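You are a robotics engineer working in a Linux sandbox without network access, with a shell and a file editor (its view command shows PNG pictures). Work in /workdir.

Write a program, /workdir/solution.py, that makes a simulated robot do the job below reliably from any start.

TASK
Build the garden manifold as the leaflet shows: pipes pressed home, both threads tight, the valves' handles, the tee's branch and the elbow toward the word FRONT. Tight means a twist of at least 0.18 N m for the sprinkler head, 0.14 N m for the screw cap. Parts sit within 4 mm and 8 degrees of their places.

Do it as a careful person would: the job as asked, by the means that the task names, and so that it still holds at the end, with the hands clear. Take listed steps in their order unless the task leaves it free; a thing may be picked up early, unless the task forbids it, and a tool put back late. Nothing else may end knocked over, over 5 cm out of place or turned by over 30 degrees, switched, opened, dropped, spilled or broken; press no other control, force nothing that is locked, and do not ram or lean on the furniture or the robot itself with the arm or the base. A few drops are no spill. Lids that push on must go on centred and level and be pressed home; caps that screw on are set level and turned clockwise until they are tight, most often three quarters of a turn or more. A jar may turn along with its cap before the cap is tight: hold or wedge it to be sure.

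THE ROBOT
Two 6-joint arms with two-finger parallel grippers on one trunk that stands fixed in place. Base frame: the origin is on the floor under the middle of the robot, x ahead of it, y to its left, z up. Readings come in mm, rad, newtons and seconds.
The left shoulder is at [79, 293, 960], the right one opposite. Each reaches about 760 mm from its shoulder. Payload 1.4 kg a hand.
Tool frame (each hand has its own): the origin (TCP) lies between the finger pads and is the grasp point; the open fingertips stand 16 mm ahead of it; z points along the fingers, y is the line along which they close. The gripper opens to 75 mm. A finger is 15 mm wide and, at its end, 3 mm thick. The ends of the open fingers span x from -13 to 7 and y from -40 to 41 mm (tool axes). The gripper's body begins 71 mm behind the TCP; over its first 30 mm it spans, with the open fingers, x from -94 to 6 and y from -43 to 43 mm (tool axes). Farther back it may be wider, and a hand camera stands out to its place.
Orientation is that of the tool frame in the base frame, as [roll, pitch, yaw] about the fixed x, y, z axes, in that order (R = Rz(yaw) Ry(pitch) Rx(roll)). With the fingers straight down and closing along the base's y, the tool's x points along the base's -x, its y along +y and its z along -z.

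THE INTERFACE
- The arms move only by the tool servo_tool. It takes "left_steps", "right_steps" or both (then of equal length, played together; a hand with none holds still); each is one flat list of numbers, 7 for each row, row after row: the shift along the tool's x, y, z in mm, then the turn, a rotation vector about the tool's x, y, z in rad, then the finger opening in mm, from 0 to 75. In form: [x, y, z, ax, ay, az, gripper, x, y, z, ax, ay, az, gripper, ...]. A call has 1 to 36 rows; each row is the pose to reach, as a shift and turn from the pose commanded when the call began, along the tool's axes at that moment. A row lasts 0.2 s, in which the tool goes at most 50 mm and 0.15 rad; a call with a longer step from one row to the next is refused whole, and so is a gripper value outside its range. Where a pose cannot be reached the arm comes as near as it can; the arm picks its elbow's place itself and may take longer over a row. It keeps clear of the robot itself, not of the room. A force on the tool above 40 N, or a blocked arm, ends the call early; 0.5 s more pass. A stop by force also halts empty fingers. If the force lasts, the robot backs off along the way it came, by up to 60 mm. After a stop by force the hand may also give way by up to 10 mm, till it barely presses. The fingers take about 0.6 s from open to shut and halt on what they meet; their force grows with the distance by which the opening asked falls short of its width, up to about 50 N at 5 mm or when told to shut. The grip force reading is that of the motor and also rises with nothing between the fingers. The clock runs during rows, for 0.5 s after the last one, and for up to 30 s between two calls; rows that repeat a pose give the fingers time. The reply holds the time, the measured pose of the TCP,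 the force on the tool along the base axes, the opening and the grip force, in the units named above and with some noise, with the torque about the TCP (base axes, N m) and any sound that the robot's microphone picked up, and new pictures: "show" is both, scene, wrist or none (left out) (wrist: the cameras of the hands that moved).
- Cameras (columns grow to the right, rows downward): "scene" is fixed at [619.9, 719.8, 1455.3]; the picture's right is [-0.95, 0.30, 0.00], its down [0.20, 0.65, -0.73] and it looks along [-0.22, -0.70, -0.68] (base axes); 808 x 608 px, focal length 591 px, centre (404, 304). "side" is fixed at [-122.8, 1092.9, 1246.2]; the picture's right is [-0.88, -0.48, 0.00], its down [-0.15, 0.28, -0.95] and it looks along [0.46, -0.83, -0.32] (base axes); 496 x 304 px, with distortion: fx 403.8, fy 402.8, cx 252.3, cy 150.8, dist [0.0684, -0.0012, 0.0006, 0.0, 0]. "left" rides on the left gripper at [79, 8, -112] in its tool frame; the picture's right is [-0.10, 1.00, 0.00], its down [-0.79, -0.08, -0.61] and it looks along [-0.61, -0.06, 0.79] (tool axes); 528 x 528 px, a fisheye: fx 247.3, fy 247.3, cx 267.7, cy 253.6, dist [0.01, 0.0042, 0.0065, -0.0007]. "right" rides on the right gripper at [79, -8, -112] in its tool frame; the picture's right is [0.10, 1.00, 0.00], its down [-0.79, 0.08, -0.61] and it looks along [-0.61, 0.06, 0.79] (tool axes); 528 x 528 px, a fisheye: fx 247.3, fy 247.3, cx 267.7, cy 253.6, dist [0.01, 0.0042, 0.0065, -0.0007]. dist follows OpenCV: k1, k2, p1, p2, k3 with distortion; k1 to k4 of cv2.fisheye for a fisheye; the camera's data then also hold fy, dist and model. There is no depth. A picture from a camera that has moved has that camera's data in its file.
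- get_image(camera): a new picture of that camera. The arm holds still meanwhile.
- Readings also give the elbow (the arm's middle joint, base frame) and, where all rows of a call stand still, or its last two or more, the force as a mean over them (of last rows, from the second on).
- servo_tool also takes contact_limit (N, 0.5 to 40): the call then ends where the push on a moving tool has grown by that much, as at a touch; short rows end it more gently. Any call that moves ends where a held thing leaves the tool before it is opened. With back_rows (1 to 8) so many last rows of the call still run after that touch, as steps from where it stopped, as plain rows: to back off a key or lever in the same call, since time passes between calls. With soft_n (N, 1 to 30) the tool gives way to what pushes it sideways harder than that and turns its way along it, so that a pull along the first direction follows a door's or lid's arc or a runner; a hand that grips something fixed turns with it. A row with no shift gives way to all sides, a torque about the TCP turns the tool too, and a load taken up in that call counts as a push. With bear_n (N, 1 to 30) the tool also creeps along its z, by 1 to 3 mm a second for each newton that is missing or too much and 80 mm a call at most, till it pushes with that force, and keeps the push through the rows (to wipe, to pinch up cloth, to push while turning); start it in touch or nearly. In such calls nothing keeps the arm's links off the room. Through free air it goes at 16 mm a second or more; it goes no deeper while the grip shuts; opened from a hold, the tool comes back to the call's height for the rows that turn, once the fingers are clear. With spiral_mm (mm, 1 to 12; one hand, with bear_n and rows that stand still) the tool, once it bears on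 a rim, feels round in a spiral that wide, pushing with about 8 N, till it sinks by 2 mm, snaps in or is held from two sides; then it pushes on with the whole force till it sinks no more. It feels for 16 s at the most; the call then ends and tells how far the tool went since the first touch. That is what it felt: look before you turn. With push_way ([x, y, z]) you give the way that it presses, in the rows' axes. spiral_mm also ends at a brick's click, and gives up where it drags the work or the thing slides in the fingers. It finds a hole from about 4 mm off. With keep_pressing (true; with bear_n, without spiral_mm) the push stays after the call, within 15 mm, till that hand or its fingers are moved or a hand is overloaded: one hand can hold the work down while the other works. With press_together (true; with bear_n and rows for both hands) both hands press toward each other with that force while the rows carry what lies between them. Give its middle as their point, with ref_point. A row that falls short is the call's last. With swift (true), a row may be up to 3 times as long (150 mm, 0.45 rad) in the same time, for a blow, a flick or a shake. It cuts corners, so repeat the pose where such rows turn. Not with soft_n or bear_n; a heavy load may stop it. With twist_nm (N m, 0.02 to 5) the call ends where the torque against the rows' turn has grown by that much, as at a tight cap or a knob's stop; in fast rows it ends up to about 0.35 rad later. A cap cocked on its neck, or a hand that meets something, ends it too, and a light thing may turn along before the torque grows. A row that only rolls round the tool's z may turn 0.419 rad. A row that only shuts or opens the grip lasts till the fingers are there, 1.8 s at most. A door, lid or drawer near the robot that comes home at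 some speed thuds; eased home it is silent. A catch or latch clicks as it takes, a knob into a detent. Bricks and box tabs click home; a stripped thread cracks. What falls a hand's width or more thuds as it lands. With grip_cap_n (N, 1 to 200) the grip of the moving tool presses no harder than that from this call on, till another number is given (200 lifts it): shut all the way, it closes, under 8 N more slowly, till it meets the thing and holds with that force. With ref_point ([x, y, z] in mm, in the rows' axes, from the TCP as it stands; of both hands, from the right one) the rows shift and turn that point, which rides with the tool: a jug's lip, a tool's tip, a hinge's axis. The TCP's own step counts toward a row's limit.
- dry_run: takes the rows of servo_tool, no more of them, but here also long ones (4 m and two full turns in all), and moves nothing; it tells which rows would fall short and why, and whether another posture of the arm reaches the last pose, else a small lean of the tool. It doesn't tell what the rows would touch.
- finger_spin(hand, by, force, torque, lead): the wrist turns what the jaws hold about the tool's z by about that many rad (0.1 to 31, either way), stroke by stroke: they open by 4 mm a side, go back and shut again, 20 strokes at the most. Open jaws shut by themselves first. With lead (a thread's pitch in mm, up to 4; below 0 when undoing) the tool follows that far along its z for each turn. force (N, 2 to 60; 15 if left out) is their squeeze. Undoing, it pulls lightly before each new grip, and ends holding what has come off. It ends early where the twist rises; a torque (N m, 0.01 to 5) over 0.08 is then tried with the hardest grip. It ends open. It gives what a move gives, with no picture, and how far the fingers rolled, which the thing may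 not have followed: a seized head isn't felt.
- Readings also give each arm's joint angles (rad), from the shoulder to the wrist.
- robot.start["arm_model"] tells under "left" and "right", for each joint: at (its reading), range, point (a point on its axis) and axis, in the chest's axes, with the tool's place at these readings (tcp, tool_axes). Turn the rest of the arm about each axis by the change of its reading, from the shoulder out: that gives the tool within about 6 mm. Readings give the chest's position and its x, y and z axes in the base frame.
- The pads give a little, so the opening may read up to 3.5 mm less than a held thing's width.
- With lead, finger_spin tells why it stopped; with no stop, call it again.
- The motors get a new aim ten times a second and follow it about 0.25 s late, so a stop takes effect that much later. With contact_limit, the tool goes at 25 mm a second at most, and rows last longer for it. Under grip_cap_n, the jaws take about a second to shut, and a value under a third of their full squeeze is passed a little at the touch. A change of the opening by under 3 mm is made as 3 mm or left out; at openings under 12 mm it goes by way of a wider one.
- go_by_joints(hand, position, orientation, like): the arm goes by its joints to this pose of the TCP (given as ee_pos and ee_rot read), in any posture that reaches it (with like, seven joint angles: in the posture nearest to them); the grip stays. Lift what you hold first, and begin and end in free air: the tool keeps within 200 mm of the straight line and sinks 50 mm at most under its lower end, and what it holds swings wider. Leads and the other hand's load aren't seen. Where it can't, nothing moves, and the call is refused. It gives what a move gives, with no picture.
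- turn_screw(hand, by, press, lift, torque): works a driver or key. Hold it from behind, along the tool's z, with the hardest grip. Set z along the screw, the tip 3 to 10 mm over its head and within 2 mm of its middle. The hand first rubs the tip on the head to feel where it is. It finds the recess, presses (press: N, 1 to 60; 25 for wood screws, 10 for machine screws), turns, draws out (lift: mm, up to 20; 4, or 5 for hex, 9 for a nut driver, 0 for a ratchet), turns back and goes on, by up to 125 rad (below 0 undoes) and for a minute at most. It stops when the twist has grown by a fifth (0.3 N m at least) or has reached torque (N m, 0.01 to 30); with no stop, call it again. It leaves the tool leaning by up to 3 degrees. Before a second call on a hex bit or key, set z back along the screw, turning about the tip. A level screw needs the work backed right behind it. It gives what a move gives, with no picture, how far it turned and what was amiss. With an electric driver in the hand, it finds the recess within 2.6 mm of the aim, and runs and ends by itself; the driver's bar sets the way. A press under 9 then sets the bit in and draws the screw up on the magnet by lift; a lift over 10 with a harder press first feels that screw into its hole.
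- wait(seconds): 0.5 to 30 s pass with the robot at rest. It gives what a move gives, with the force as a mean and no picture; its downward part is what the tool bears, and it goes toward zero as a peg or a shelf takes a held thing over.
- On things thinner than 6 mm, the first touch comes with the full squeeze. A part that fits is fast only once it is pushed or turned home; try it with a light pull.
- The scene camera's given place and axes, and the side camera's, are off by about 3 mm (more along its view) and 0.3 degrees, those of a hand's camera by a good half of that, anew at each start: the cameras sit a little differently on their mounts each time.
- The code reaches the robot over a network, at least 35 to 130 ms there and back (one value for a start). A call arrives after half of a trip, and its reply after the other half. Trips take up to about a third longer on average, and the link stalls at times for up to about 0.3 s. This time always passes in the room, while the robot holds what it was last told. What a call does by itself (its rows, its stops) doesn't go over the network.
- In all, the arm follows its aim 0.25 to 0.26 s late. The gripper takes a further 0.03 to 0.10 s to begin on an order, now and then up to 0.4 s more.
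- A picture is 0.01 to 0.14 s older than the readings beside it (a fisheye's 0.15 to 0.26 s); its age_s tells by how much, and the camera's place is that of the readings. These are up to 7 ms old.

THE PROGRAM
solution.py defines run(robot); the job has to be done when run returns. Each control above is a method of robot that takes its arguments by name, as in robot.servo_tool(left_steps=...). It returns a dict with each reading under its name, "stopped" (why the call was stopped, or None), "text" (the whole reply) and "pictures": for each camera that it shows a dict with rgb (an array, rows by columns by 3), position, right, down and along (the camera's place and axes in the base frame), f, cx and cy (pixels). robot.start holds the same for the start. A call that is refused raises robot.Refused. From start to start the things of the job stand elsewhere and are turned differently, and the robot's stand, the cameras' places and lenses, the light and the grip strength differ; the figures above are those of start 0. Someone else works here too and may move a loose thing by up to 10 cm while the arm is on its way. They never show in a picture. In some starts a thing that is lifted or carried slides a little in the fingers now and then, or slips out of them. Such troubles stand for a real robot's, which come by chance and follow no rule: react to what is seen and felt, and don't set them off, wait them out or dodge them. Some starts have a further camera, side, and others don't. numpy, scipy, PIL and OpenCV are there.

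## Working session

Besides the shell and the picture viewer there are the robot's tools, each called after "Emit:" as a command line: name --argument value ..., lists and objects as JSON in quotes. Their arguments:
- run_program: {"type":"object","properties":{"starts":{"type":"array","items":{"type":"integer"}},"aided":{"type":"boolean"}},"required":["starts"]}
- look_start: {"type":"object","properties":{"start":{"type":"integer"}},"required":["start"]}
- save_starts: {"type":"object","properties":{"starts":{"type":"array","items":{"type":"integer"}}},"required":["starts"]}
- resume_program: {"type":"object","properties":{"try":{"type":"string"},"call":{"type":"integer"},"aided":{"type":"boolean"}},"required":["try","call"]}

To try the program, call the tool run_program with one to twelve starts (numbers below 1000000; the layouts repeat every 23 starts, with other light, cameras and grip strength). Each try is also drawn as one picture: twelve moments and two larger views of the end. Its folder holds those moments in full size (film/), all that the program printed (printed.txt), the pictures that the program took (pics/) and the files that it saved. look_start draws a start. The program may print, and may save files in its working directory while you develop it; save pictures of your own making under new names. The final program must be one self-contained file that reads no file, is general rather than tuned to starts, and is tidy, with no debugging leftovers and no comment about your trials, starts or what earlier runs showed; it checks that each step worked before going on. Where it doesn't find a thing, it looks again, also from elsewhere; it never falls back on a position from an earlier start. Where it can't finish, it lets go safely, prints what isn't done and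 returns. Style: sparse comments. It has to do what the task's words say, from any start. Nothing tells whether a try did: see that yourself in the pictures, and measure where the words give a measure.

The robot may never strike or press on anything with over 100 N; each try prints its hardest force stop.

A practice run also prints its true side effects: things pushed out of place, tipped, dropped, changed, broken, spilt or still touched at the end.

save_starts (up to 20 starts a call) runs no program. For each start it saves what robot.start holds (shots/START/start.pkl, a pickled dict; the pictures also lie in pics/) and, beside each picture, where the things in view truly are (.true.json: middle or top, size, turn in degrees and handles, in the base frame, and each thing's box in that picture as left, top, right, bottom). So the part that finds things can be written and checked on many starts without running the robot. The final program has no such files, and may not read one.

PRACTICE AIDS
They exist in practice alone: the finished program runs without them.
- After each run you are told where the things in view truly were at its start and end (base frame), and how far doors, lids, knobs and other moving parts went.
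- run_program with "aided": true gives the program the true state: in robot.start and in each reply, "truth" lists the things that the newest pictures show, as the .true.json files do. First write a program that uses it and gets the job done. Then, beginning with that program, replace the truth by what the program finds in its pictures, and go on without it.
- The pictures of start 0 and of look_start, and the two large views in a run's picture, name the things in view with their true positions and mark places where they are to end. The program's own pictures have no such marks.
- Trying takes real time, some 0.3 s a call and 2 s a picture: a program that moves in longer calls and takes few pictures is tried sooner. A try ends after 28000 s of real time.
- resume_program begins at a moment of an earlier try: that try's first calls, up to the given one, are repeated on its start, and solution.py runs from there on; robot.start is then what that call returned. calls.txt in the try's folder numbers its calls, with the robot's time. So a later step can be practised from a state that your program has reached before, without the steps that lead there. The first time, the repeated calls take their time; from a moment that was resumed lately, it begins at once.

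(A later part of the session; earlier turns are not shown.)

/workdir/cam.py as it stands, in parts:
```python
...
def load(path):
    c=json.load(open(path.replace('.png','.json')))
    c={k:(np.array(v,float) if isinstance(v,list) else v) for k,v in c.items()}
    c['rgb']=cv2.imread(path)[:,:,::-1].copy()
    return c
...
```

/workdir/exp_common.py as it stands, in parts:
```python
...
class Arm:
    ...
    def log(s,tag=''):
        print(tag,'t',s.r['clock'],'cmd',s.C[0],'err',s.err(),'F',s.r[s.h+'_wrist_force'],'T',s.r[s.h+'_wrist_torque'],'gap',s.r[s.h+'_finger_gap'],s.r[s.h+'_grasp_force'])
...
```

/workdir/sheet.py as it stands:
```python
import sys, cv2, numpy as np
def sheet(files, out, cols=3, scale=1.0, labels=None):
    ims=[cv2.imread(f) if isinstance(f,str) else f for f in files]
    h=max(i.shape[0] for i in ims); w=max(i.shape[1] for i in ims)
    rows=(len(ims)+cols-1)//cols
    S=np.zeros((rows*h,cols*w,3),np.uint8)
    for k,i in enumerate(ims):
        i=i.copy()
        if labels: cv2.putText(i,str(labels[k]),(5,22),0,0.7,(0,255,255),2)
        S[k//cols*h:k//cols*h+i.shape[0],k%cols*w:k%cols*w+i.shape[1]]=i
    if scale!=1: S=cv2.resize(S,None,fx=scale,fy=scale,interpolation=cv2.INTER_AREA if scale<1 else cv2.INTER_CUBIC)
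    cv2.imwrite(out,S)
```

View /workdir/v/a.png

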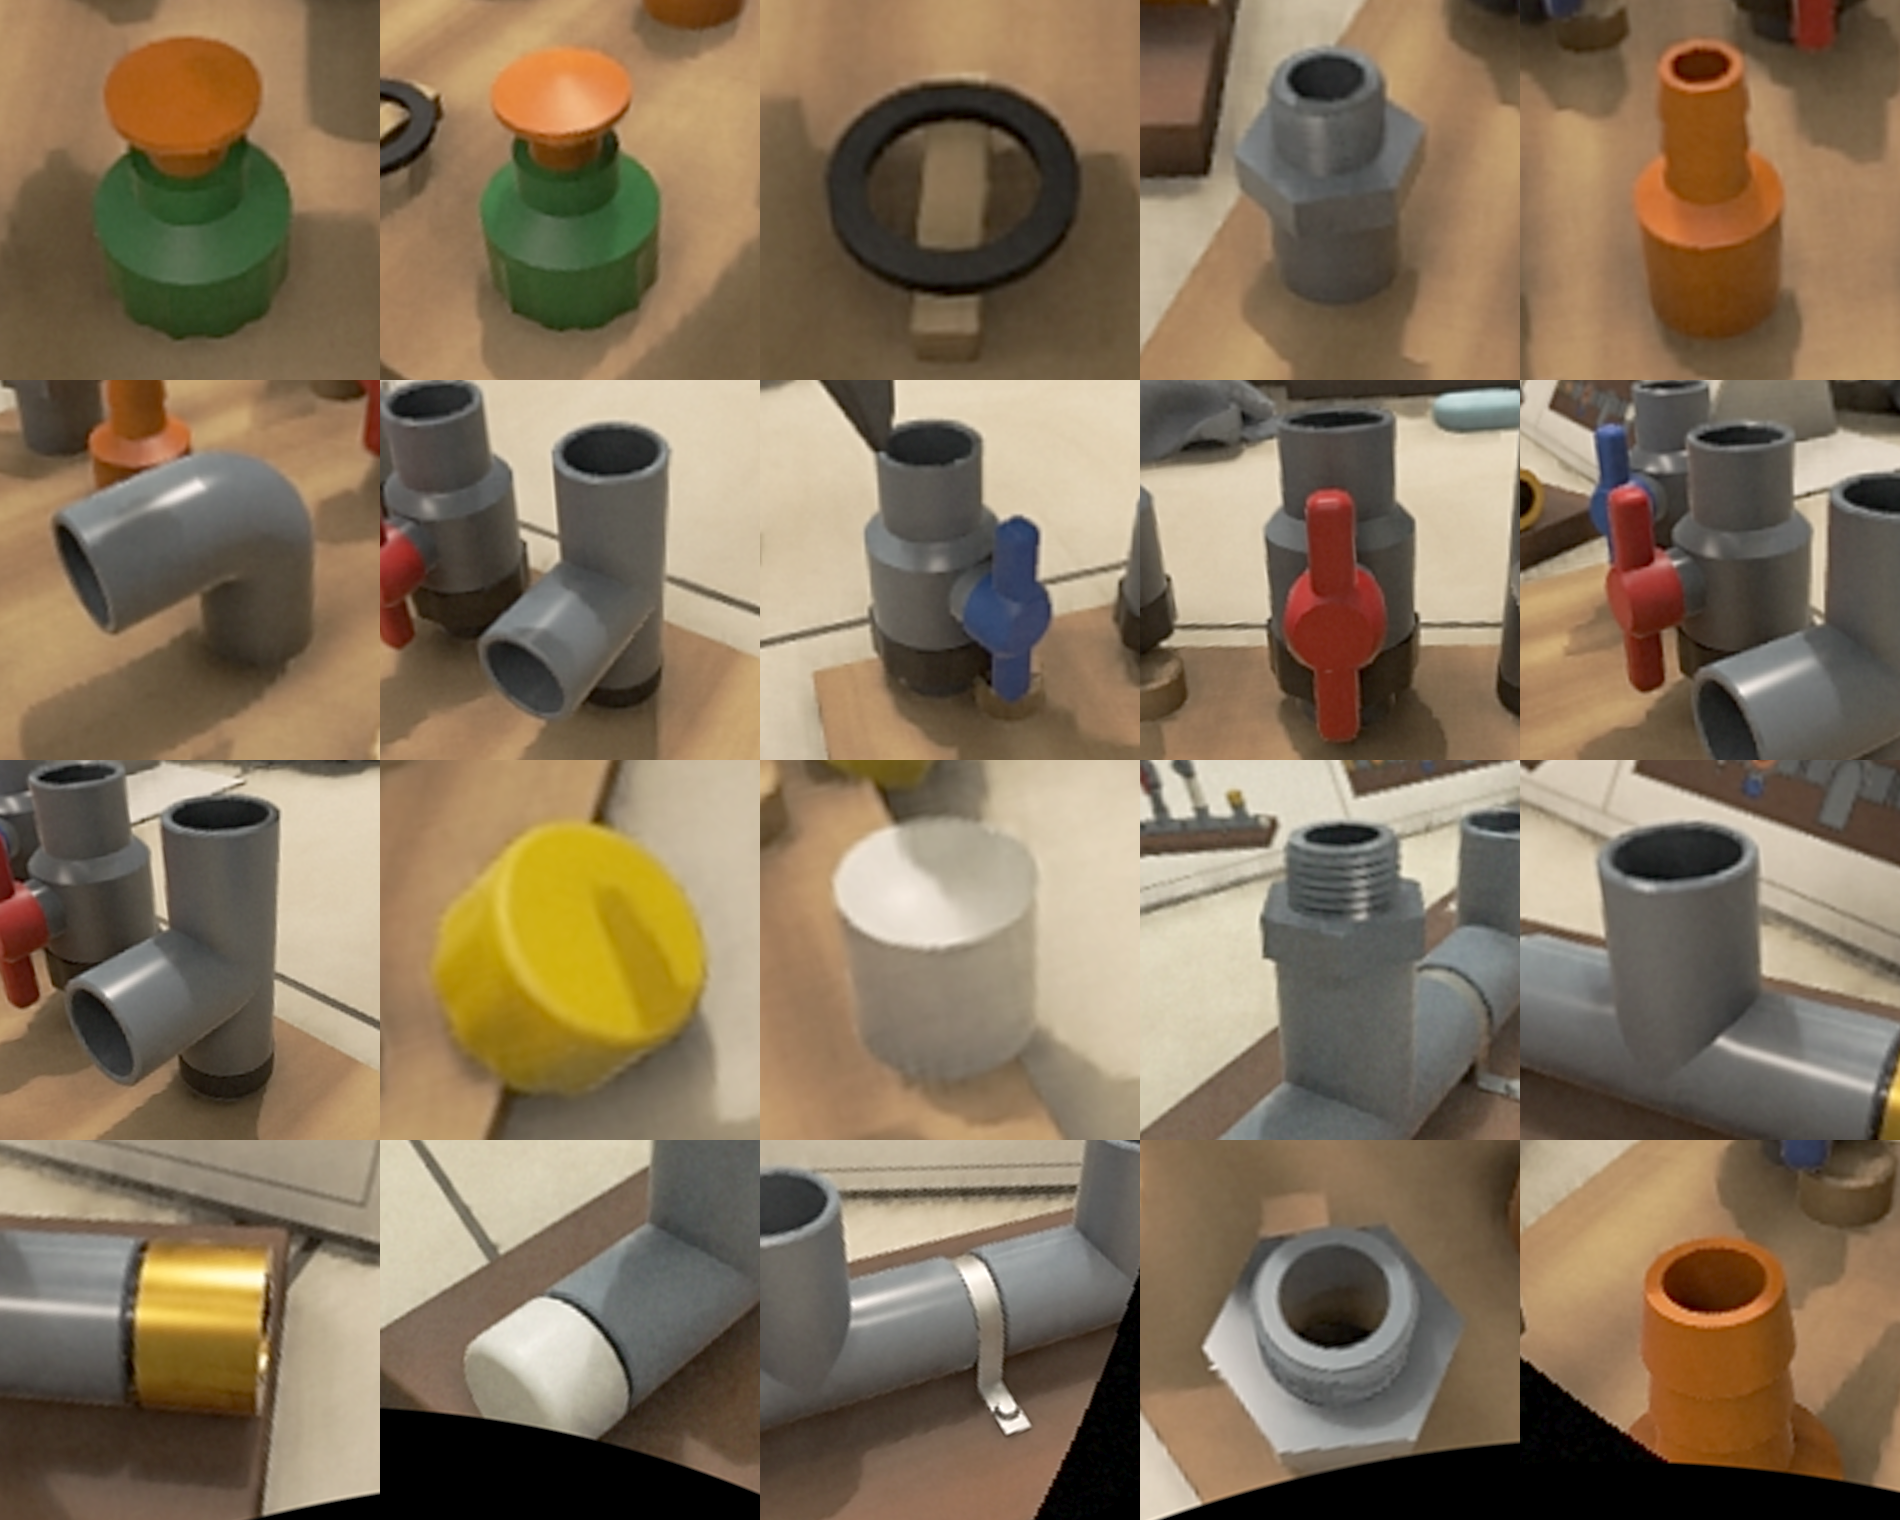

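```bash
cd /workdir; cat > src/a_geometry.py <<'E'
import cv2
import numpy as np
from scipy.spatial.transform import Rotation

UP = np.array([0.0, 0.0, 1.0])
DEG = np.pi / 180


# ---------------------------------------------------------------- rigid poses (4 x 4, mm)

def unit(v):
    v = np.asarray(v, float)
    return v / np.maximum(np.linalg.norm(v, axis=-1, keepdims=True), 1e-12)


def norm(v):
    return np.linalg.norm(v, axis=-1)


def dot(a, b):
    return np.einsum('...i,...i->...', a, b)


def wrap(angle):
    return (angle + np.pi) % (2 * np.pi) - np.pi


def pose(shift=(0, 0, 0), rotation=np.eye(3)):
    shift, rotation = np.asarray(shift, float), np.asarray(rotation, float)
    T = np.zeros(np.broadcast_shapes(shift.shape[:-1], rotation.shape[:-2]) + (4, 4))
    T[..., :3, :3], T[..., :3, 3], T[..., 3, 3] = rotation, shift, 1
    return T


def turn(axis, angle):
    """Pose turned about axis 0, 1 or 2; angle may be an array."""
    angle = np.asarray(angle, float)
    T = np.zeros(angle.shape + (4, 4)) + np.eye(4)
    i, j = (axis + 1) % 3, (axis + 2) % 3
    T[..., i, i] = T[..., j, j] = np.cos(angle)
    T[..., j, i], T[..., i, j] = np.sin(angle), -np.sin(angle)
    return T


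def inverse(T):
    R = np.swapaxes(T[..., :3, :3], -1, -2)
    return pose(-(R @ T[..., :3, 3:])[..., 0], R)


def apply(T, points):
    return np.asarray(points, float) @ np.swapaxes(T[..., :3, :3], -1, -2) + (
        T[..., None, :3, 3] if T.ndim > 2 else T[:3, 3])


def nudged(T, step):
    """T shifted by step[:3] and turned about its own origin by step[3:], in base axes."""
    return pose(T[:3, 3] + step[:3], Rotation.from_rotvec(step[3:]).as_matrix() @ T[:3, :3])


def offset(T, start):
    """The step that nudges start into T."""
    return np.r_[T[:3, 3] - start[:3, 3], Rotation.from_matrix(T[:3, :3] @ start[:3, :3].T).as_rotvec()]


def shifted(T, shift):
    return pose(T[..., :3, 3] + shift, T[..., :3, :3])


def angle_between(a, b):
    return np.arccos(np.clip(dot(unit(a), unit(b)), -1, 1))
E
cat > src/b_shapes.py <<'E'


# ---------------------------------------------------------------- shapes

(TABLE, WOOD, PLANK, GREY, BLACK, WHITE, YELLOW, ORANGE, GREEN, RED, BLUE, BRASS, HOLE, STEEL, ROBOT,
 UNKNOWN) = range(16)


def lathe(sections, origin=(0, 0, 0), axis=UP, bores=(0, 0)):
    """Cones on one axis, each (from, to, radius, radius, material); bores show as dark discs on the ends."""
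    origin, axis = np.array(origin, float), np.array(axis, float)
    ends = (sections[0][0], sections[-1][1])
    discs = [(z - 0.03, z + 0.03, r, r, HOLE) for z, r in zip(ends, bores) if r]
    return [('cone', origin + a * axis, origin + b * axis, ra, rb, material)
            for a, b, ra, rb, material in list(sections) + discs]


def block(lower, upper, material):
    """Convex solid between two polygons with the same number of corners."""
    return [('block', np.array(lower, float), np.array(upper, float), material)]


def box(x, y, z, material):
    corners = [(x[0], y[0]), (x[1], y[0]), (x[1], y[1]), (x[0], y[1])]
    return block([c + (z[0],) for c in corners], [c + (z[1],) for c in corners], material)


def hexagon(z, radius, material, x=0.0):
    corners = [(x + radius * np.sin(k * np.pi / 3), radius * np.cos(k * np.pi / 3)) for k in range(6)]
    return block([c + (z[0],) for c in corners], [c + (z[1],) for c in corners], material)


class Shape:
    """A union of cones and convex blocks, which can be ray-cast and outlined."""

    def __init__(self, solids):
        cones = [s[1:] for s in solids if s[0] == 'cone']
        blocks = [s[1:] for s in solids if s[0] == 'block']
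        self.a, b = (np.array([c[k] for c in cones]).reshape(-1, 3) for k in (0, 1))
        self.ra, self.rb = (np.array([c[k] for c in cones], float) for k in (2, 3))
        self.axis, self.length = unit(b - self.a), norm(b - self.a)
        self.side = unit(np.cross(self.axis, [0.48, 0.6, 0.64]))
        self.material = np.array([s[-1] for s in cones + blocks])
        centres = list((self.a + b) / 2)
        radii = list(np.hypot(self.length / 2, np.maximum(self.ra, self.rb)))
        self.planes, edges = np.zeros((len(blocks), 8, 4)) + [0, 0, 1, 1e5], []
        for k, (lower, upper, _) in enumerate(blocks):
            corners, n = np.r_[lower, upper], len(lower)
            middle = corners.mean(0)
            faces = [lower, upper] + [corners[[i, (i + 1) % n, (i + 1) % n + n, i + n]] for i in range(n)]
            for f, face in enumerate(faces):
                normal = unit(np.cross(face, np.roll(face, -1, 0)).sum(0))
                normal *= np.sign(normal @ (face.mean(0) - middle))
                self.planes[k, f] = [*normal, (face @ normal).max()]
            for i in range(n):
                edges += [(lower[i], lower[i - 1]), (upper[i], upper[i - 1]), (lower[i], upper[i])]
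            centres.append(middle)
            radii.append(norm(corners - middle).max())
        self.edges = np.array(edges).reshape(-1, 2, 3)
        self.centres, self.radii = np.array(centres), np.array(radii)
        self.points = self.lines(None, 2.5)[0]
        self.centre = (self.points.min(0) + self.points.max(0)) / 2
        self.radius = norm(self.points - self.centre).max()

    def cast(self, eye, rays):
        """Distance, solid and face that each ray meets first."""
        distance, solid, face = np.full(len(rays), np.inf), np.full(len(rays), -1), np.zeros(len(rays), int)
        to = self.centres - eye
        reach = dot(to, to) - (self.radii + 0.1) ** 2
        ray, hit = np.nonzero(rays @ to.T > np.where(reach > 0, np.sqrt(np.abs(reach)), -np.inf))
        cone = hit < len(self.a)
        t, f = np.empty(len(ray)), np.empty(len(ray), int)
        with np.errstate(all='ignore'):
            t[cone], f[cone] = self.cast_cones(eye, rays[ray[cone]], hit[cone])
            planes = self.planes[hit[~cone] - len(self.a)]
            slope = dot(planes[..., :3], rays[ray[~cone], None]) + 1e-12
            cross = (planes[..., 3] - planes[..., :3] @ eye) / slope
            enter, leave = np.where(slope < 0, cross, -np.inf), np.where(slope > 0, cross, np.inf).min(1)
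            t[~cone] = np.where((enter.max(1) < leave) & (enter.max(1) > 0), enter.max(1), np.inf)
            f[~cone] = enter.argmax(1) + 3
        order = np.argsort(-t)[np.count_nonzero(np.isinf(t)):]
        distance[ray[order]], solid[ray[order]], face[ray[order]] = t[order], hit[order], f[order]
        return distance, solid, face

    def cast_cones(self, eye, d, k):
        o, u, ra, rb, length = eye - self.a[k], self.axis[k], self.ra[k], self.rb[k], self.length[k]
        oz, dz, od, oo, slope = dot(o, u), dot(d, u), dot(o, d), dot(o, o), (rb - ra) / length
        r0 = ra + slope * oz
        a, b, c = 1 - dz * dz * (1 + slope * slope), od - oz * dz - slope * dz * r0, oo - oz * oz - r0 * r0
        t = (-b - np.sqrt(b * b - a * c)) / a
        z = oz + t * dz
        options = [np.where((z >= 0) & (z <= length) & (t > 0), t, np.inf)]
        for z, r in ((0, ra), (length, rb)):
            t = (z - oz) / dz
            options.append(np.where((oo + 2 * t * od + t * t - z * z <= r * r) & (t > 0), t, np.inf))
        return np.min(options, 0), np.argmin(options, 0)

    def lines(self, eye, spacing):
        """Points and tangents on all rims and edges, and on the cones' flanks as seen from eye."""
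        def spread(lengths):
            counts = np.round(lengths / spacing).astype(int)
            index = np.repeat(np.arange(len(counts)), counts)
            return index, ((np.arange(counts.sum()) - (np.cumsum(counts) - counts)[index] + 0.5)
                           / counts[index])[:, None]

        other, b = np.cross(self.axis, self.side), self.a + self.axis * self.length[:, None]
        points, tangents, segments = [], [], [self.edges]
        for centre, r, share in ((self.a, self.ra, 1.0), (b, self.rb, 1.0)):
            k, s = spread(2 * np.pi * r * share)
            cos, sin = np.cos(2 * np.pi * s), np.sin(2 * np.pi * s)
            points.append(centre[k] + r[k, None] * (cos * self.side[k] + sin * other[k]))
            tangents.append(cos * other[k] - sin * self.side[k])
        if eye is not None:
            o = eye - self.a
            oz = dot(o, self.axis)
            out = o - oz[:, None] * self.axis
            cos = (self.ra + (self.rb - self.ra) / self.length * oz) / np.maximum(norm(out), 1e-6)
            seen, out = np.abs(cos) < 1, unit(out)
            for sign in (-1, 1):
                way = cos[:, None] * out + sign * np.sqrt(np.abs(1 - cos ** 2))[:, None] * np.cross(self.axis, out)
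                segments.append(np.stack([self.a + self.ra[:, None] * way, b + self.rb[:, None] * way], 1)[seen])
        start, end = np.concatenate(segments).transpose(1, 0, 2)
        k, s = spread(norm(end - start))
        return (np.concatenate(points + [start[k] + s * (end - start)[k]]),
                np.concatenate(tangents + [unit(end - start)[k]]))
E
cat > models_dev.py <<'E'
D=dict(pr=10.75,pb=8.5,fr=13.5,fb=11.0,
 v_n0=14,v_n1=27,v_nr=19.7,v_br=19,v_b1=53,v_c1=57,v_hz=39,v_sr=8,v_h0=25,v_h1=36.5,v_hr=10.5,v_w=4.5,v_l=26,v_l0=29,
 t_b0=3,t_b1=11,t_z=39,t_y=40,e_z=40,e_y=40,e_R=13.5,
 a_h0=24,a_h1=32,a_hr=17.9,a_tr=10.4,a_b=7,a_top=46,
 o_1=24,o_2=29,o_r=7.8,o_b=5,
 s_r=15.7,s_1=18,s_2=24,s_nr=9,s_3=32,s_sr=5,s_4=40.5,s_5=42.5,s_dr=12,
 c_r=15.8,c_h=19,se_h=28,w_r=15.5,w_b=11,
 H_t=20,H_z=34,H_top=73,H_1=-164,H_2=-82,H_3=0,H_4=82,H_5=164,H_h0=72,H_h1=80,H_hr=16,H_tr=10.4,H_b=7,H_tt=93.5,H_l=39,H_b0=-224,H_b1=-205,H_br=13.5,H_w0=205,H_w1=220,H_wr=13.5,H_x=230,H_y=50,
 F_x=115,F_y=112,P_x=125,P_y=62,B_t=9)
def build(D):
    g=type('G',(),D); FR=g.fr; out={}
    def pipe(L,m): return lathe([(0,L,g.pr,g.pr,m)],bores=(g.pb,g.pb))
    out['long pipe']=pipe(115,WHITE); out['short pipe']=pipe(80,GREY); out['stub pipe']=pipe(62,BLACK)
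    F=(0,-1,0)
    def valve(m):
        return (lathe([(0,g.v_n0,FR,FR,GREY),(g.v_n0,g.v_n1,g.v_nr,g.v_nr,BLACK),(g.v_n1,g.v_b1,g.v_br,g.v_br,GREY),(g.v_b1,g.v_c1,g.v_br,FR,GREY),(g.v_c1,78,FR,FR,GREY)],bores=(g.fb,g.fb))
          +lathe([(15,g.v_h0,g.v_sr,g.v_sr,GREY),(g.v_h0,g.v_h1,g.v_hr,g.v_hr,m)],(0,0,g.v_hz),F)+box((-g.v_w,g.v_w),(-g.v_h1+.1,-g.v_l0),(g.v_hz-g.v_l,g.v_hz+g.v_l),m))
    out['blue-handled stop valve']=valve(BLUE); out['red-handled stop valve']=valve(RED)
    out['banded tee']=lathe([(0,g.t_b0,FR,FR,GREY),(g.t_b0,g.t_b1,FR+.3,FR+.3,BLACK),(g.t_b1,78,FR,FR,GREY)],bores=(g.fb,g.fb))+lathe([(0,g.t_y,FR,FR,GREY)],(0,0,g.t_z),F,(0,g.fb))
    e=lathe([(0,g.e_z-g.e_R,FR,FR,GREY)],bores=(g.fb,0))+lathe([(g.e_R,g.e_y,FR,FR,GREY)],(0,0,g.e_z),F,(0,g.fb))
    for a in (15,45,75):
        a=a*DEG; c=np.array([0,-g.e_R+g.e_R*np.cos(a),g.e_z-g.e_R+g.e_R*np.sin(a)]); h=(g.e_R+FR)*np.tan(15*DEG)*.95
        e+=lathe([(-h,h,FR-.2,FR-.2,GREY)],c,(0,-np.sin(a),np.cos(a)))
    out['spout elbow']=e
    out['threaded adaptor']=lathe([(0,g.a_h0,FR,FR,GREY),(g.a_h1,g.a_top,g.a_tr,g.a_tr,GREY)],bores=(g.fb,g.a_b))+hexagon((g.a_h0,g.a_h1),g.a_hr,GREY)
    out['hose tail']=lathe([(0,g.o_1,FR,FR,ORANGE),(g.o_1,g.o_2,FR,g.o_r,ORANGE),(g.o_2,55,g.o_r,g.o_r,ORANGE)],bores=(g.fb,g.o_b))
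    out['sprinkler head']=lathe([(0,g.s_1,g.s_r,g.s_r,GREEN),(g.s_1,g.s_2,g.s_r,g.s_nr,GREEN),(g.s_2,g.s_3,g.s_nr,g.s_nr,GREEN),(g.s_3,g.s_4,g.s_sr,g.s_sr,ORANGE),(g.s_4,g.s_5,g.s_dr,g.s_dr,ORANGE),(g.s_5,45,g.s_dr,1,ORANGE)],bores=(10,0))
    out['screw cap']=lathe([(0,g.c_h,g.c_r,g.c_r,YELLOW)],bores=(10,0))
    out['stop end']=lathe([(0,g.se_h,FR,FR,WHITE),(g.se_h,30,FR,1,WHITE)],bores=(g.fb,0))
    out['rubber washer']=lathe([(0,3,g.w_r,g.w_r,BLACK)],bores=(g.w_b,g.w_b))
    h=box((-g.H_x,g.H_x),(-g.H_y,g.H_y),(0,g.H_t),PLANK); X=(1,0,0)
    xs=[g.H_1,g.H_2,g.H_3,g.H_4,g.H_5]
    h+=lathe([(g.H_b0,g.H_b1,g.H_br,g.H_br,BRASS),(g.H_b1,g.H_w0,g.pr,g.pr,BLACK)]+[(x-g.H_l,x+g.H_l,FR,FR,GREY) for x in xs]+[(g.H_w0,g.H_w1,g.H_wr,g.H_wr,WHITE)],(0,0,g.H_z),X)
    for x in xs[:4]: h+=lathe([(g.H_z,g.H_top,FR,FR,GREY)],(x,0,0),bores=(0,g.fb))
    h+=lathe([(g.H_z,g.H_h0,FR,FR,GREY),(g.H_h1,g.H_tt,g.H_tr,g.H_tr,GREY)],(xs[4],0,0),bores=(0,g.H_b))+hexagon((g.H_h0,g.H_h1),g.H_hr,GREY,xs[4])
    out['manifold header']=h
    out['fboard']=box((-g.F_x,g.F_x),(-g.F_y,g.F_y),(0,g.B_t),WOOD)
    out['pboard']=box((-g.P_x,g.P_x),(-g.P_y,g.P_y),(0,g.B_t),WOOD)
    return {k:Shape(v) for k,v in out.items()}
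E
cat > src/c_camera.py <<'E'


# ---------------------------------------------------------------- cameras

class View:
    """A picture with its lens; T is the camera's pose."""

    def __init__(self, picture):
        axes = np.column_stack([picture[k] for k in ('right', 'down', 'along')])
        self.T = pose(picture['position'], Rotation.from_matrix(axes).as_matrix())
        self.focal = np.array([picture['f'], picture.get('fy', picture['f'])])
        self.middle = np.array([picture['cx'], picture['cy']])
        self.fisheye = picture.get('model') == 'fisheye'
        self.dist = np.array(picture.get('dist', np.zeros(5)), float)
        self.rgb = np.asarray(picture['rgb'], np.float32)
        self.size = np.array(self.rgb.shape[1::-1])

    @property
    def eye(self):
        return self.T[:3, 3]

    def project(self, points, T=None):
        p = apply(inverse(self.T if T is None else T), points)
        xy, z, k = p[..., :2], p[..., 2:], self.dist
        if self.fisheye:
            r = norm(xy)[..., None] + 1e-9
            angle = np.arctan2(r, z)
            a = np.minimum(angle, 1.3) ** 2
            xy = xy / r * angle * (1 + a * (k[0] + a * (k[1] + a * (k[2] + a * k[3]))))
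        else:
            xy = xy / np.maximum(z, 1e-3)
            a = np.minimum(dot(xy, xy), 1.0)[..., None]
            xy = xy * (1 + a * (k[0] + a * k[1]))
        return xy * self.focal + self.middle

    def rays(self, pixels):
        xy, k = (np.asarray(pixels, float) - self.middle) / self.focal, self.dist
        bent = r = norm(xy)[..., None] + 1e-9
        for _ in range(4):
            a = np.minimum(r, 1.3) ** 2
            r = bent / (1 + a * (k[0] + a * (k[1] + self.fisheye * a * (k[2] + a * k[3]))))
        angle = r if self.fisheye else np.arctan(r)
        return np.concatenate([xy / bent * np.sin(angle), np.cos(angle)], -1) @ self.T[:3, :3].T

    def inside(self, pixels, margin=3):
        good = ((pixels > margin) & (pixels < self.size - 1 - margin)).all(-1)
        return good & (norm(pixels - self.middle) < 272 - margin) if self.fisheye else good


def sample(image, pixels):
    flat = np.asarray(pixels, np.float32).reshape(-1, 2)
    padded = np.resize(flat, (len(flat) // 1024 + 1, 1024, 2))
    values = cv2.remap(image, padded, None, cv2.INTER_LINEAR, borderMode=cv2.BORDER_REPLICATE)
    return values.reshape((-1,) + image.shape[2:])[:len(flat)].reshape(pixels.shape[:-1] + image.shape[2:])
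E
python3 - <<'E'
import pickle,numpy as np,cv2
L=pickle.load(open('/workdir/runs/006_start28/log.pkl','rb'))
for h in ('left','right'):
    ims=np.array([l['pic']['rgb'] for l in L if l['hand']==h]).astype(np.float32)
    mx=np.percentile(ims.max(-1),90,axis=0)
    yy,xx=np.mgrid[:528,:528]; r=np.hypot(xx-267.7,yy-253.6); r2=np.hypot(xx-263.5,yy-263.5)
    print(h,[(k,int(np.percentile(mx[(r>k)&(r<k+2)],20)),int(np.percentile(mx[(r>k)&(r<k+2)],80))) for k in range(266,290,2)])
    cv2.imwrite(f'/workdir/v/{h}.png',cv2.resize(np.clip(np.median(ims,0)[:,:,::-1]*2.5,0,255),None,fx=1.8,fy=1.8,interpolation=cv2.INTER_CUBIC))
from sheet import *
sheet(['v/left.png','v/right.png'],'v/a.png',2)
E
```

```text
left [(266, 102, 205), (268, 92, 205), (270, 86, 205), (272, 84, 204), (274, 108, 204), (276, 138, 204), (278, 157, 204), (280, 160, 204), (282, 159, 205), (284, 69, 204), (286, 1, 3), (288, 2, 3)]
right [(266, 92, 215), (268, 89, 216), (270, 84, 216), (272, 82, 217), (274, 89, 217), (276, 92, 218), (278, 93, 219), (280, 95, 219), (282, 97, 220), (284, 64, 219), (286, 1, 3), (288, 1, 2)][ WARN:0@0.433] global loadsave.cpp:1063 imwrite_ Unsupported depth image for selected encoder is fallbacked to CV_8U.
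```

View /workdir/v/a.png

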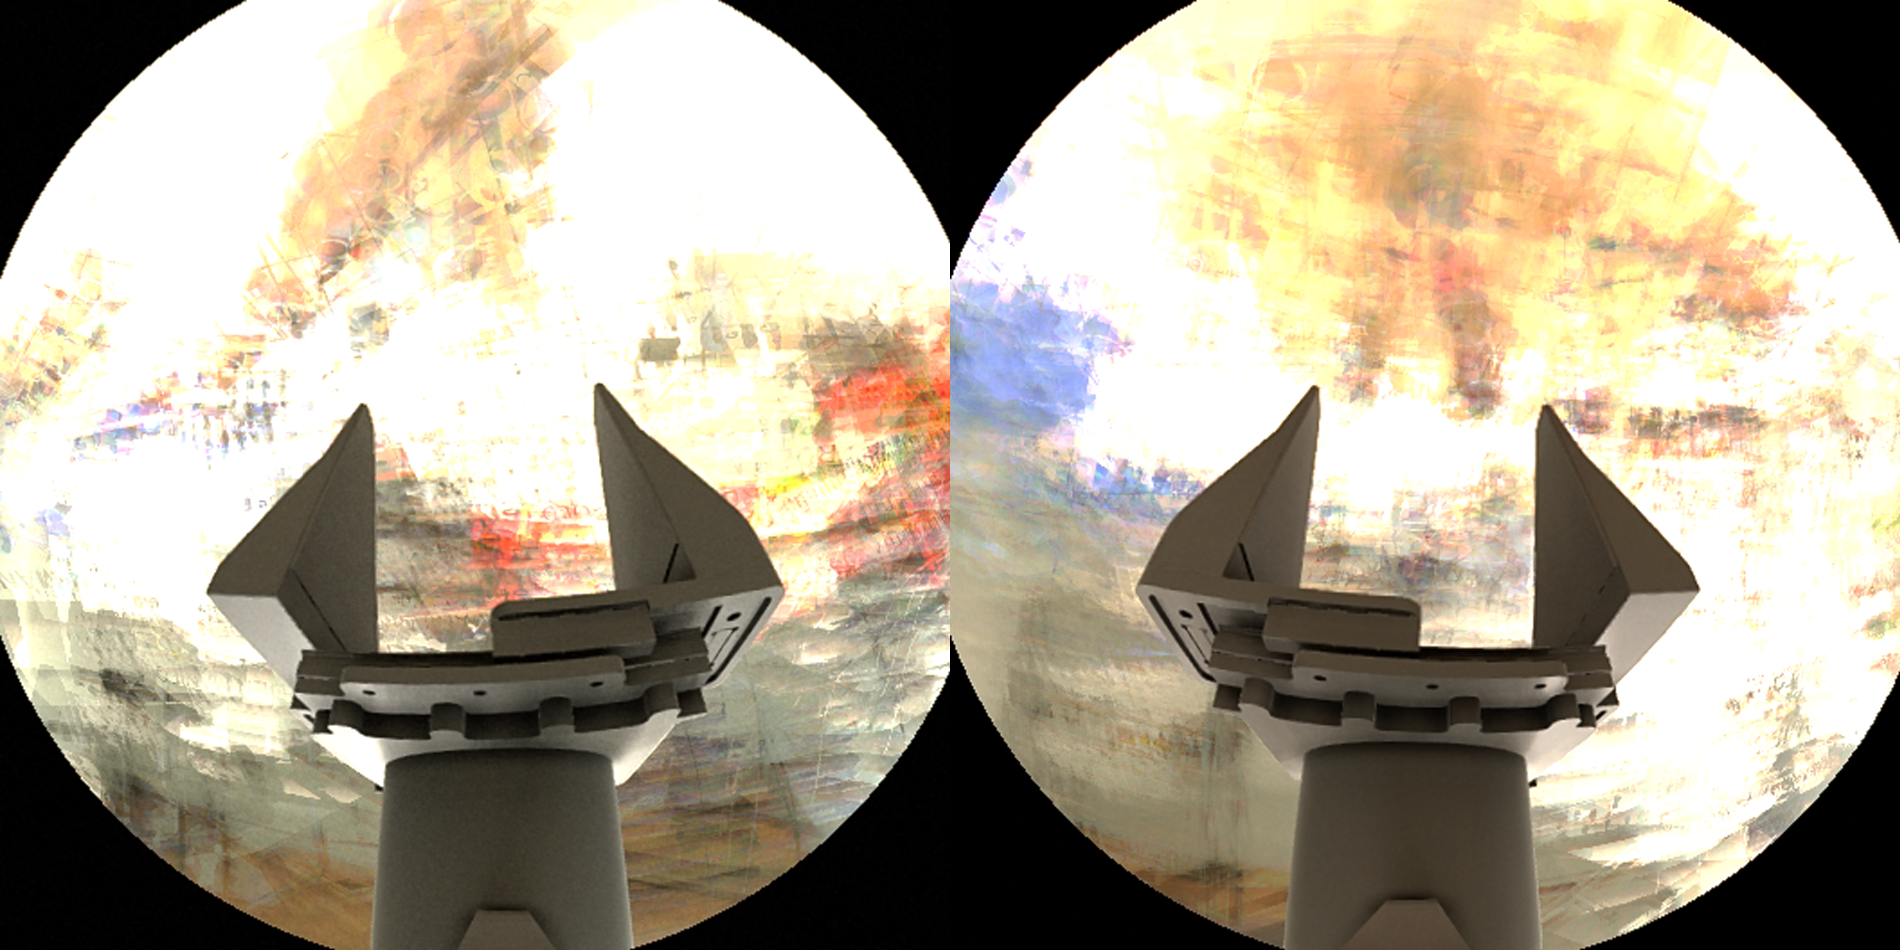

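```bash
cd /workdir; cat > dev.py <<'E'
import glob,pickle,json,sys,time
for f in sorted(glob.glob('/workdir/src/*.py')): exec(compile(open(f).read(),f,'exec'))
np.set_printoptions(precision=2,suppress=True,linewidth=170)
from sheet import sheet
E
python3 - <<'E'
from dev import *
L=pickle.load(open('/workdir/runs/006_start28/log.pkl','rb'))
for h,x0,pts in (('right',950,[(-1,[(1315,386),(1319,400),(1317,440),(1311,500),(1301,592),(1290,440),(1224,577)]),(1,[(1547,405),(1540,415),(1538,440),(1535,520),(1533,645),(1572,470),(1632,594),(1585,645)])]),('left',0,[(-1,[(363,404),(371,415),(373,440),(375,520),(377,650),(340,470),(278,595)]),(1,[(598,384),(594,400),(596,440),(603,500),(615,590),(695,577)])])):
    l=[l for l in L if l['hand']==h][3]
    v=View(l['pic']); Tt=pose(*l['pose']); v.T=inverse(Tt)@v.T; print(h,v.T[:3].round(3), l['gap'])
    for s,P in pts:
        for p in P:
            d=v.rays(np.array([(p[0]-x0+.5)/1.8-.5,(p[1]+.5)/1.8-.5])); print(s,p,v.eye+d*(s*37.5-v.eye[1])/d[1])
    if h=='right':
      for a,b in (((1139,583),(1699,589)),((1178,515),(1672,540)),((1213,686),(1613,680)),((1305,755),(1527,755))):
        da,db=[v.rays(np.array([(p[0]-x0+.5)/1.8-.5,(p[1]+.5)/1.8-.5])) for p in (a,b)]
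        M=np.array([1,-1,1]); t=np.linalg.lstsq(np.c_[da*M,-db],v.eye-v.eye*M,rcond=None)[0]; print('sym',v.eye+da*t[0],v.eye+db*t[1])
E
```

```text
right [[   0.1    -0.79   -0.61   79.81]
 [   0.99    0.08    0.06   -8.1 ]
 [   0.     -0.61    0.79 -113.1 ]] 74.9
-1 (1315, 386) [ 13.41 -37.5    3.69]
-1 (1319, 400) [  5.84 -37.5    8.07]
-1 (1317, 440) [ -5.85 -37.5    2.24]
-1 (1311, 500) [-19.44 -37.5  -11.84]
-1 (1301, 592) [-35.75 -37.5  -36.4 ]
-1 (1290, 440) [ 14.07 -37.5  -25.44]
-1 (1224, 577) [ 18.96 -37.5  -71.78]
1 (1547, 405) [ 8.56 37.5  12.82]
1 (1540, 415) [ 1.82 37.5  17.07]
1 (1538, 440) [-5.43 37.5  12.03]
1 (1535, 520) [-24.65  37.5   -8.36]
1 (1533, 645) [-47.53  37.5  -44.16]
1 (1572, 470) [  8.45  37.5  -21.42]
1 (1632, 594) [ 14.67  37.5  -67.31]
1 (1585, 645) [-10.67  37.5  -64.52]
sym [ 13.45 -56.96 -72.74] [ 15.02  54.4  -67.05]
sym [  2.35 -64.11 -44.31] [  3.75  63.77 -42.46]
sym [-14.92 -47.61 -79.28] [-13.96  44.54 -73.01]
sym [-38.52 -28.6  -85.99] [-38.08  28.29 -83.8 ]
left [[  -0.1    -0.79   -0.61   78.89]
 [   0.99   -0.07   -0.06    7.92]
 [   0.     -0.61    0.79 -112.45]] 74.9
-1 (363, 404) [ 10.82 -37.5    8.4 ]
-1 (371, 415) [  3.61 -37.5   13.02]
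-1 (373, 440) [ -3.45 -37.5    8.22]
-1 (375, 520) [-21.5 -37.5 -12. ]
-1 (377, 650) [-44.79 -37.5  -47.62]
-1 (340, 470) [  9.02 -37.5  -22.93]
-1 (278, 595) [ 15.21 -37.5  -68.2 ]
1 (598, 384) [11.25 37.5   7.88]
1 (594, 400) [ 2.76 37.5  12.35]
1 (596, 440) [-9.17 37.5   6.22]
1 (603, 500) [-21.75  37.5   -9.72]
1 (615, 590) [-34.87  37.5  -36.24]
1 (695, 577) [ 19.37  37.5  -72.1 ]
```

```bash
cd /workdir; ls -la . src runs v | head -120
```

```text
.:
total 76
drwxr-xr-x  8 agent agent 4096 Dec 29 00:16 .
drwxr-xr-x 22 root  root  4096 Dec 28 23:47 ..
-rw-r--r--  1 agent agent 1527 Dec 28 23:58 cam.py
-rw-r--r--  1 agent agent  206 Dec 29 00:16 dev.py
-rw-r--r--  1 agent agent 1832 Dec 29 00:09 exp_common.py
-rw-r--r--  1 agent agent 1774 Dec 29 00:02 kin.py
-rw-r--r--  1 agent agent  773 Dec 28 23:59 leaf.py
-rw-r--r--  1 agent agent 3374 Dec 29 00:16 models_dev.py
drwxr-xr-x  2 agent agent 4096 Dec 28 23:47 pics
drwxr-xr-x 13 agent agent 4096 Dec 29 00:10 runs
-rw-r--r--  1 agent agent  633 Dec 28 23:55 sheet.py
drwxr-xr-x 42 agent agent 4096 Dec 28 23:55 shots
-rw-r--r--  1 agent agent 5262 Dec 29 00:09 solution.py
drwxr-xr-x  2 agent agent 4096 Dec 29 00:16 src
drwxr-xr-x  3 agent agent 4096 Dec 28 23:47 start0
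drwxr-xr-x  2 agent agent 4096 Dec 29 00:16 v
-rw-r--r--  1 agent agent  495 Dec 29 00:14 zoom.py

runs:
total 52
drwxr-xr-x 13 agent agent 4096 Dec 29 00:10 .
drwxr-xr-x  8 agent agent 4096 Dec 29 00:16 ..
drwxr-xr-x  4 agent agent 4096 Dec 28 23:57 003_start0
drwxr-xr-x  4 agent agent 4096 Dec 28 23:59 004_start28
drwxr-xr-x  4 agent agent 4096 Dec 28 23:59 004_start30
drwxr-xr-x  4 agent agent 4096 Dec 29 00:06 005_start1
drwxr-xr-x  4 agent agent 4096 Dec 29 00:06 005_start2
drwxr-xr-x  4 agent agent 4096 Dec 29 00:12 006_start1
drwxr-xr-x  4 agent agent 4096 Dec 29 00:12 006_start12
drwxr-xr-x  4 agent agent 4096 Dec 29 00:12 006_start21
drwxr-xr-x  4 agent agent 4096 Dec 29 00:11 006_start28
drwxr-xr-x  4 agent agent 4096 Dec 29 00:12 006_start30
drwxr-xr-x  4 agent agent 4096 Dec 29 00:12 006_start39

src:
total 24
drwxr-xr-x 2 agent agent 4096 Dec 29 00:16 .
drwxr-xr-x 8 agent agent 4096 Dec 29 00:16 ..
-rw-r--r-- 1 agent agent 1979 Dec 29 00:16 a_geometry.py
-rw-r--r-- 1 agent agent 6924 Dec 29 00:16 b_shapes.py
-rw-r--r-- 1 agent agent 2418 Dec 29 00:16 c_camera.py

v:
total 74068
drwxr-xr-x 2 agent agent    4096 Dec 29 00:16 .
drwxr-xr-x 8 agent agent    4096 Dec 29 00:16 ..
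-rw-r--r-- 1 agent agent 3950758 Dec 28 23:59 004_start28.png
-rw-r--r-- 1 agent agent 1195581 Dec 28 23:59 004_start28_0.png
-rw-r--r-- 1 agent agent 1891119 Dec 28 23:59 004_start28_1.png
-rw-r--r-- 1 agent agent 1881120 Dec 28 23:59 004_start28_10.png
-rw-r--r-- 1 agent agent 2160628 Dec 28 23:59 004_start28_11.png
-rw-r--r-- 1 agent agent 2256600 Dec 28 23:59 004_start28_2.png
-rw-r--r-- 1 agent agent 1552600 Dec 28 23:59 004_start28_3.png
-rw-r--r-- 1 agent agent 2272464 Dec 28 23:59 004_start28_4.png
-rw-r--r-- 1 agent agent 2502854 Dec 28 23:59 004_start28_5.png
-rw-r--r-- 1 agent agent 1110981 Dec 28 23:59 004_start28_6.png
-rw-r--r-- 1 agent agent 1679254 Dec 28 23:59 004_start28_7.png
-rw-r--r-- 1 agent agent 1982185 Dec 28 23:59 004_start28_8.png
-rw-r--r-- 1 agent agent 1332023 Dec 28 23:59 004_start28_9.png
-rw-r--r-- 1 agent agent 4023737 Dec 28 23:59 004_start30.png
-rw-r--r-- 1 agent agent 1162873 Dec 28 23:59 004_start30_0.png
-rw-r--r-- 1 agent agent 1791613 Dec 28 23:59 004_start30_1.png
-rw-r--r-- 1 agent agent 2235568 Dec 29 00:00 004_start30_10.png
-rw-r--r-- 1 agent agent 2301087 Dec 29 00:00 004_start30_11.png
-rw-r--r-- 1 agent agent 2099401 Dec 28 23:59 004_start30_2.png
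-rw-r--r-- 1 agent agent 1401247 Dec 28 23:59 004_start30_3.png
-rw-r--r-- 1 agent agent 2009107 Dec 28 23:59 004_start30_4.png
-rw-r--r-- 1 agent agent 2290656 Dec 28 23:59 004_start30_5.png
-rw-r--r-- 1 agent agent 1180286 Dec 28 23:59 004_start30_6.png
-rw-r--r-- 1 agent agent 1781838 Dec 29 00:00 004_start30_7.png
-rw-r--r-- 1 agent agent 2062284 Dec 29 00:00 004_start30_8.png
-rw-r--r-- 1 agent agent 1490612 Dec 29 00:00 004_start30_9.png
-rw-r--r-- 1 agent agent 1956759 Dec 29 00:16 a.png
-rw-r--r-- 1 agent agent 4139469 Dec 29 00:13 b.png
-rw-r--r-- 1 agent agent 4503727 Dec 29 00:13 c.png
-rw-r--r-- 1 agent agent  993746 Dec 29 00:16 left.png
-rw-r--r-- 1 agent agent  954977 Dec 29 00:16 right.png
-rw-r--r-- 1 agent agent 2841322 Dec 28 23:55 s0.png
-rw-r--r-- 1 agent agent 2932062 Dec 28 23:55 s12.png
-rw-r--r-- 1 agent agent 2831768 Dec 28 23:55 s18.png
-rw-r--r-- 1 agent agent 3016936 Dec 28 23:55 s6.png
```

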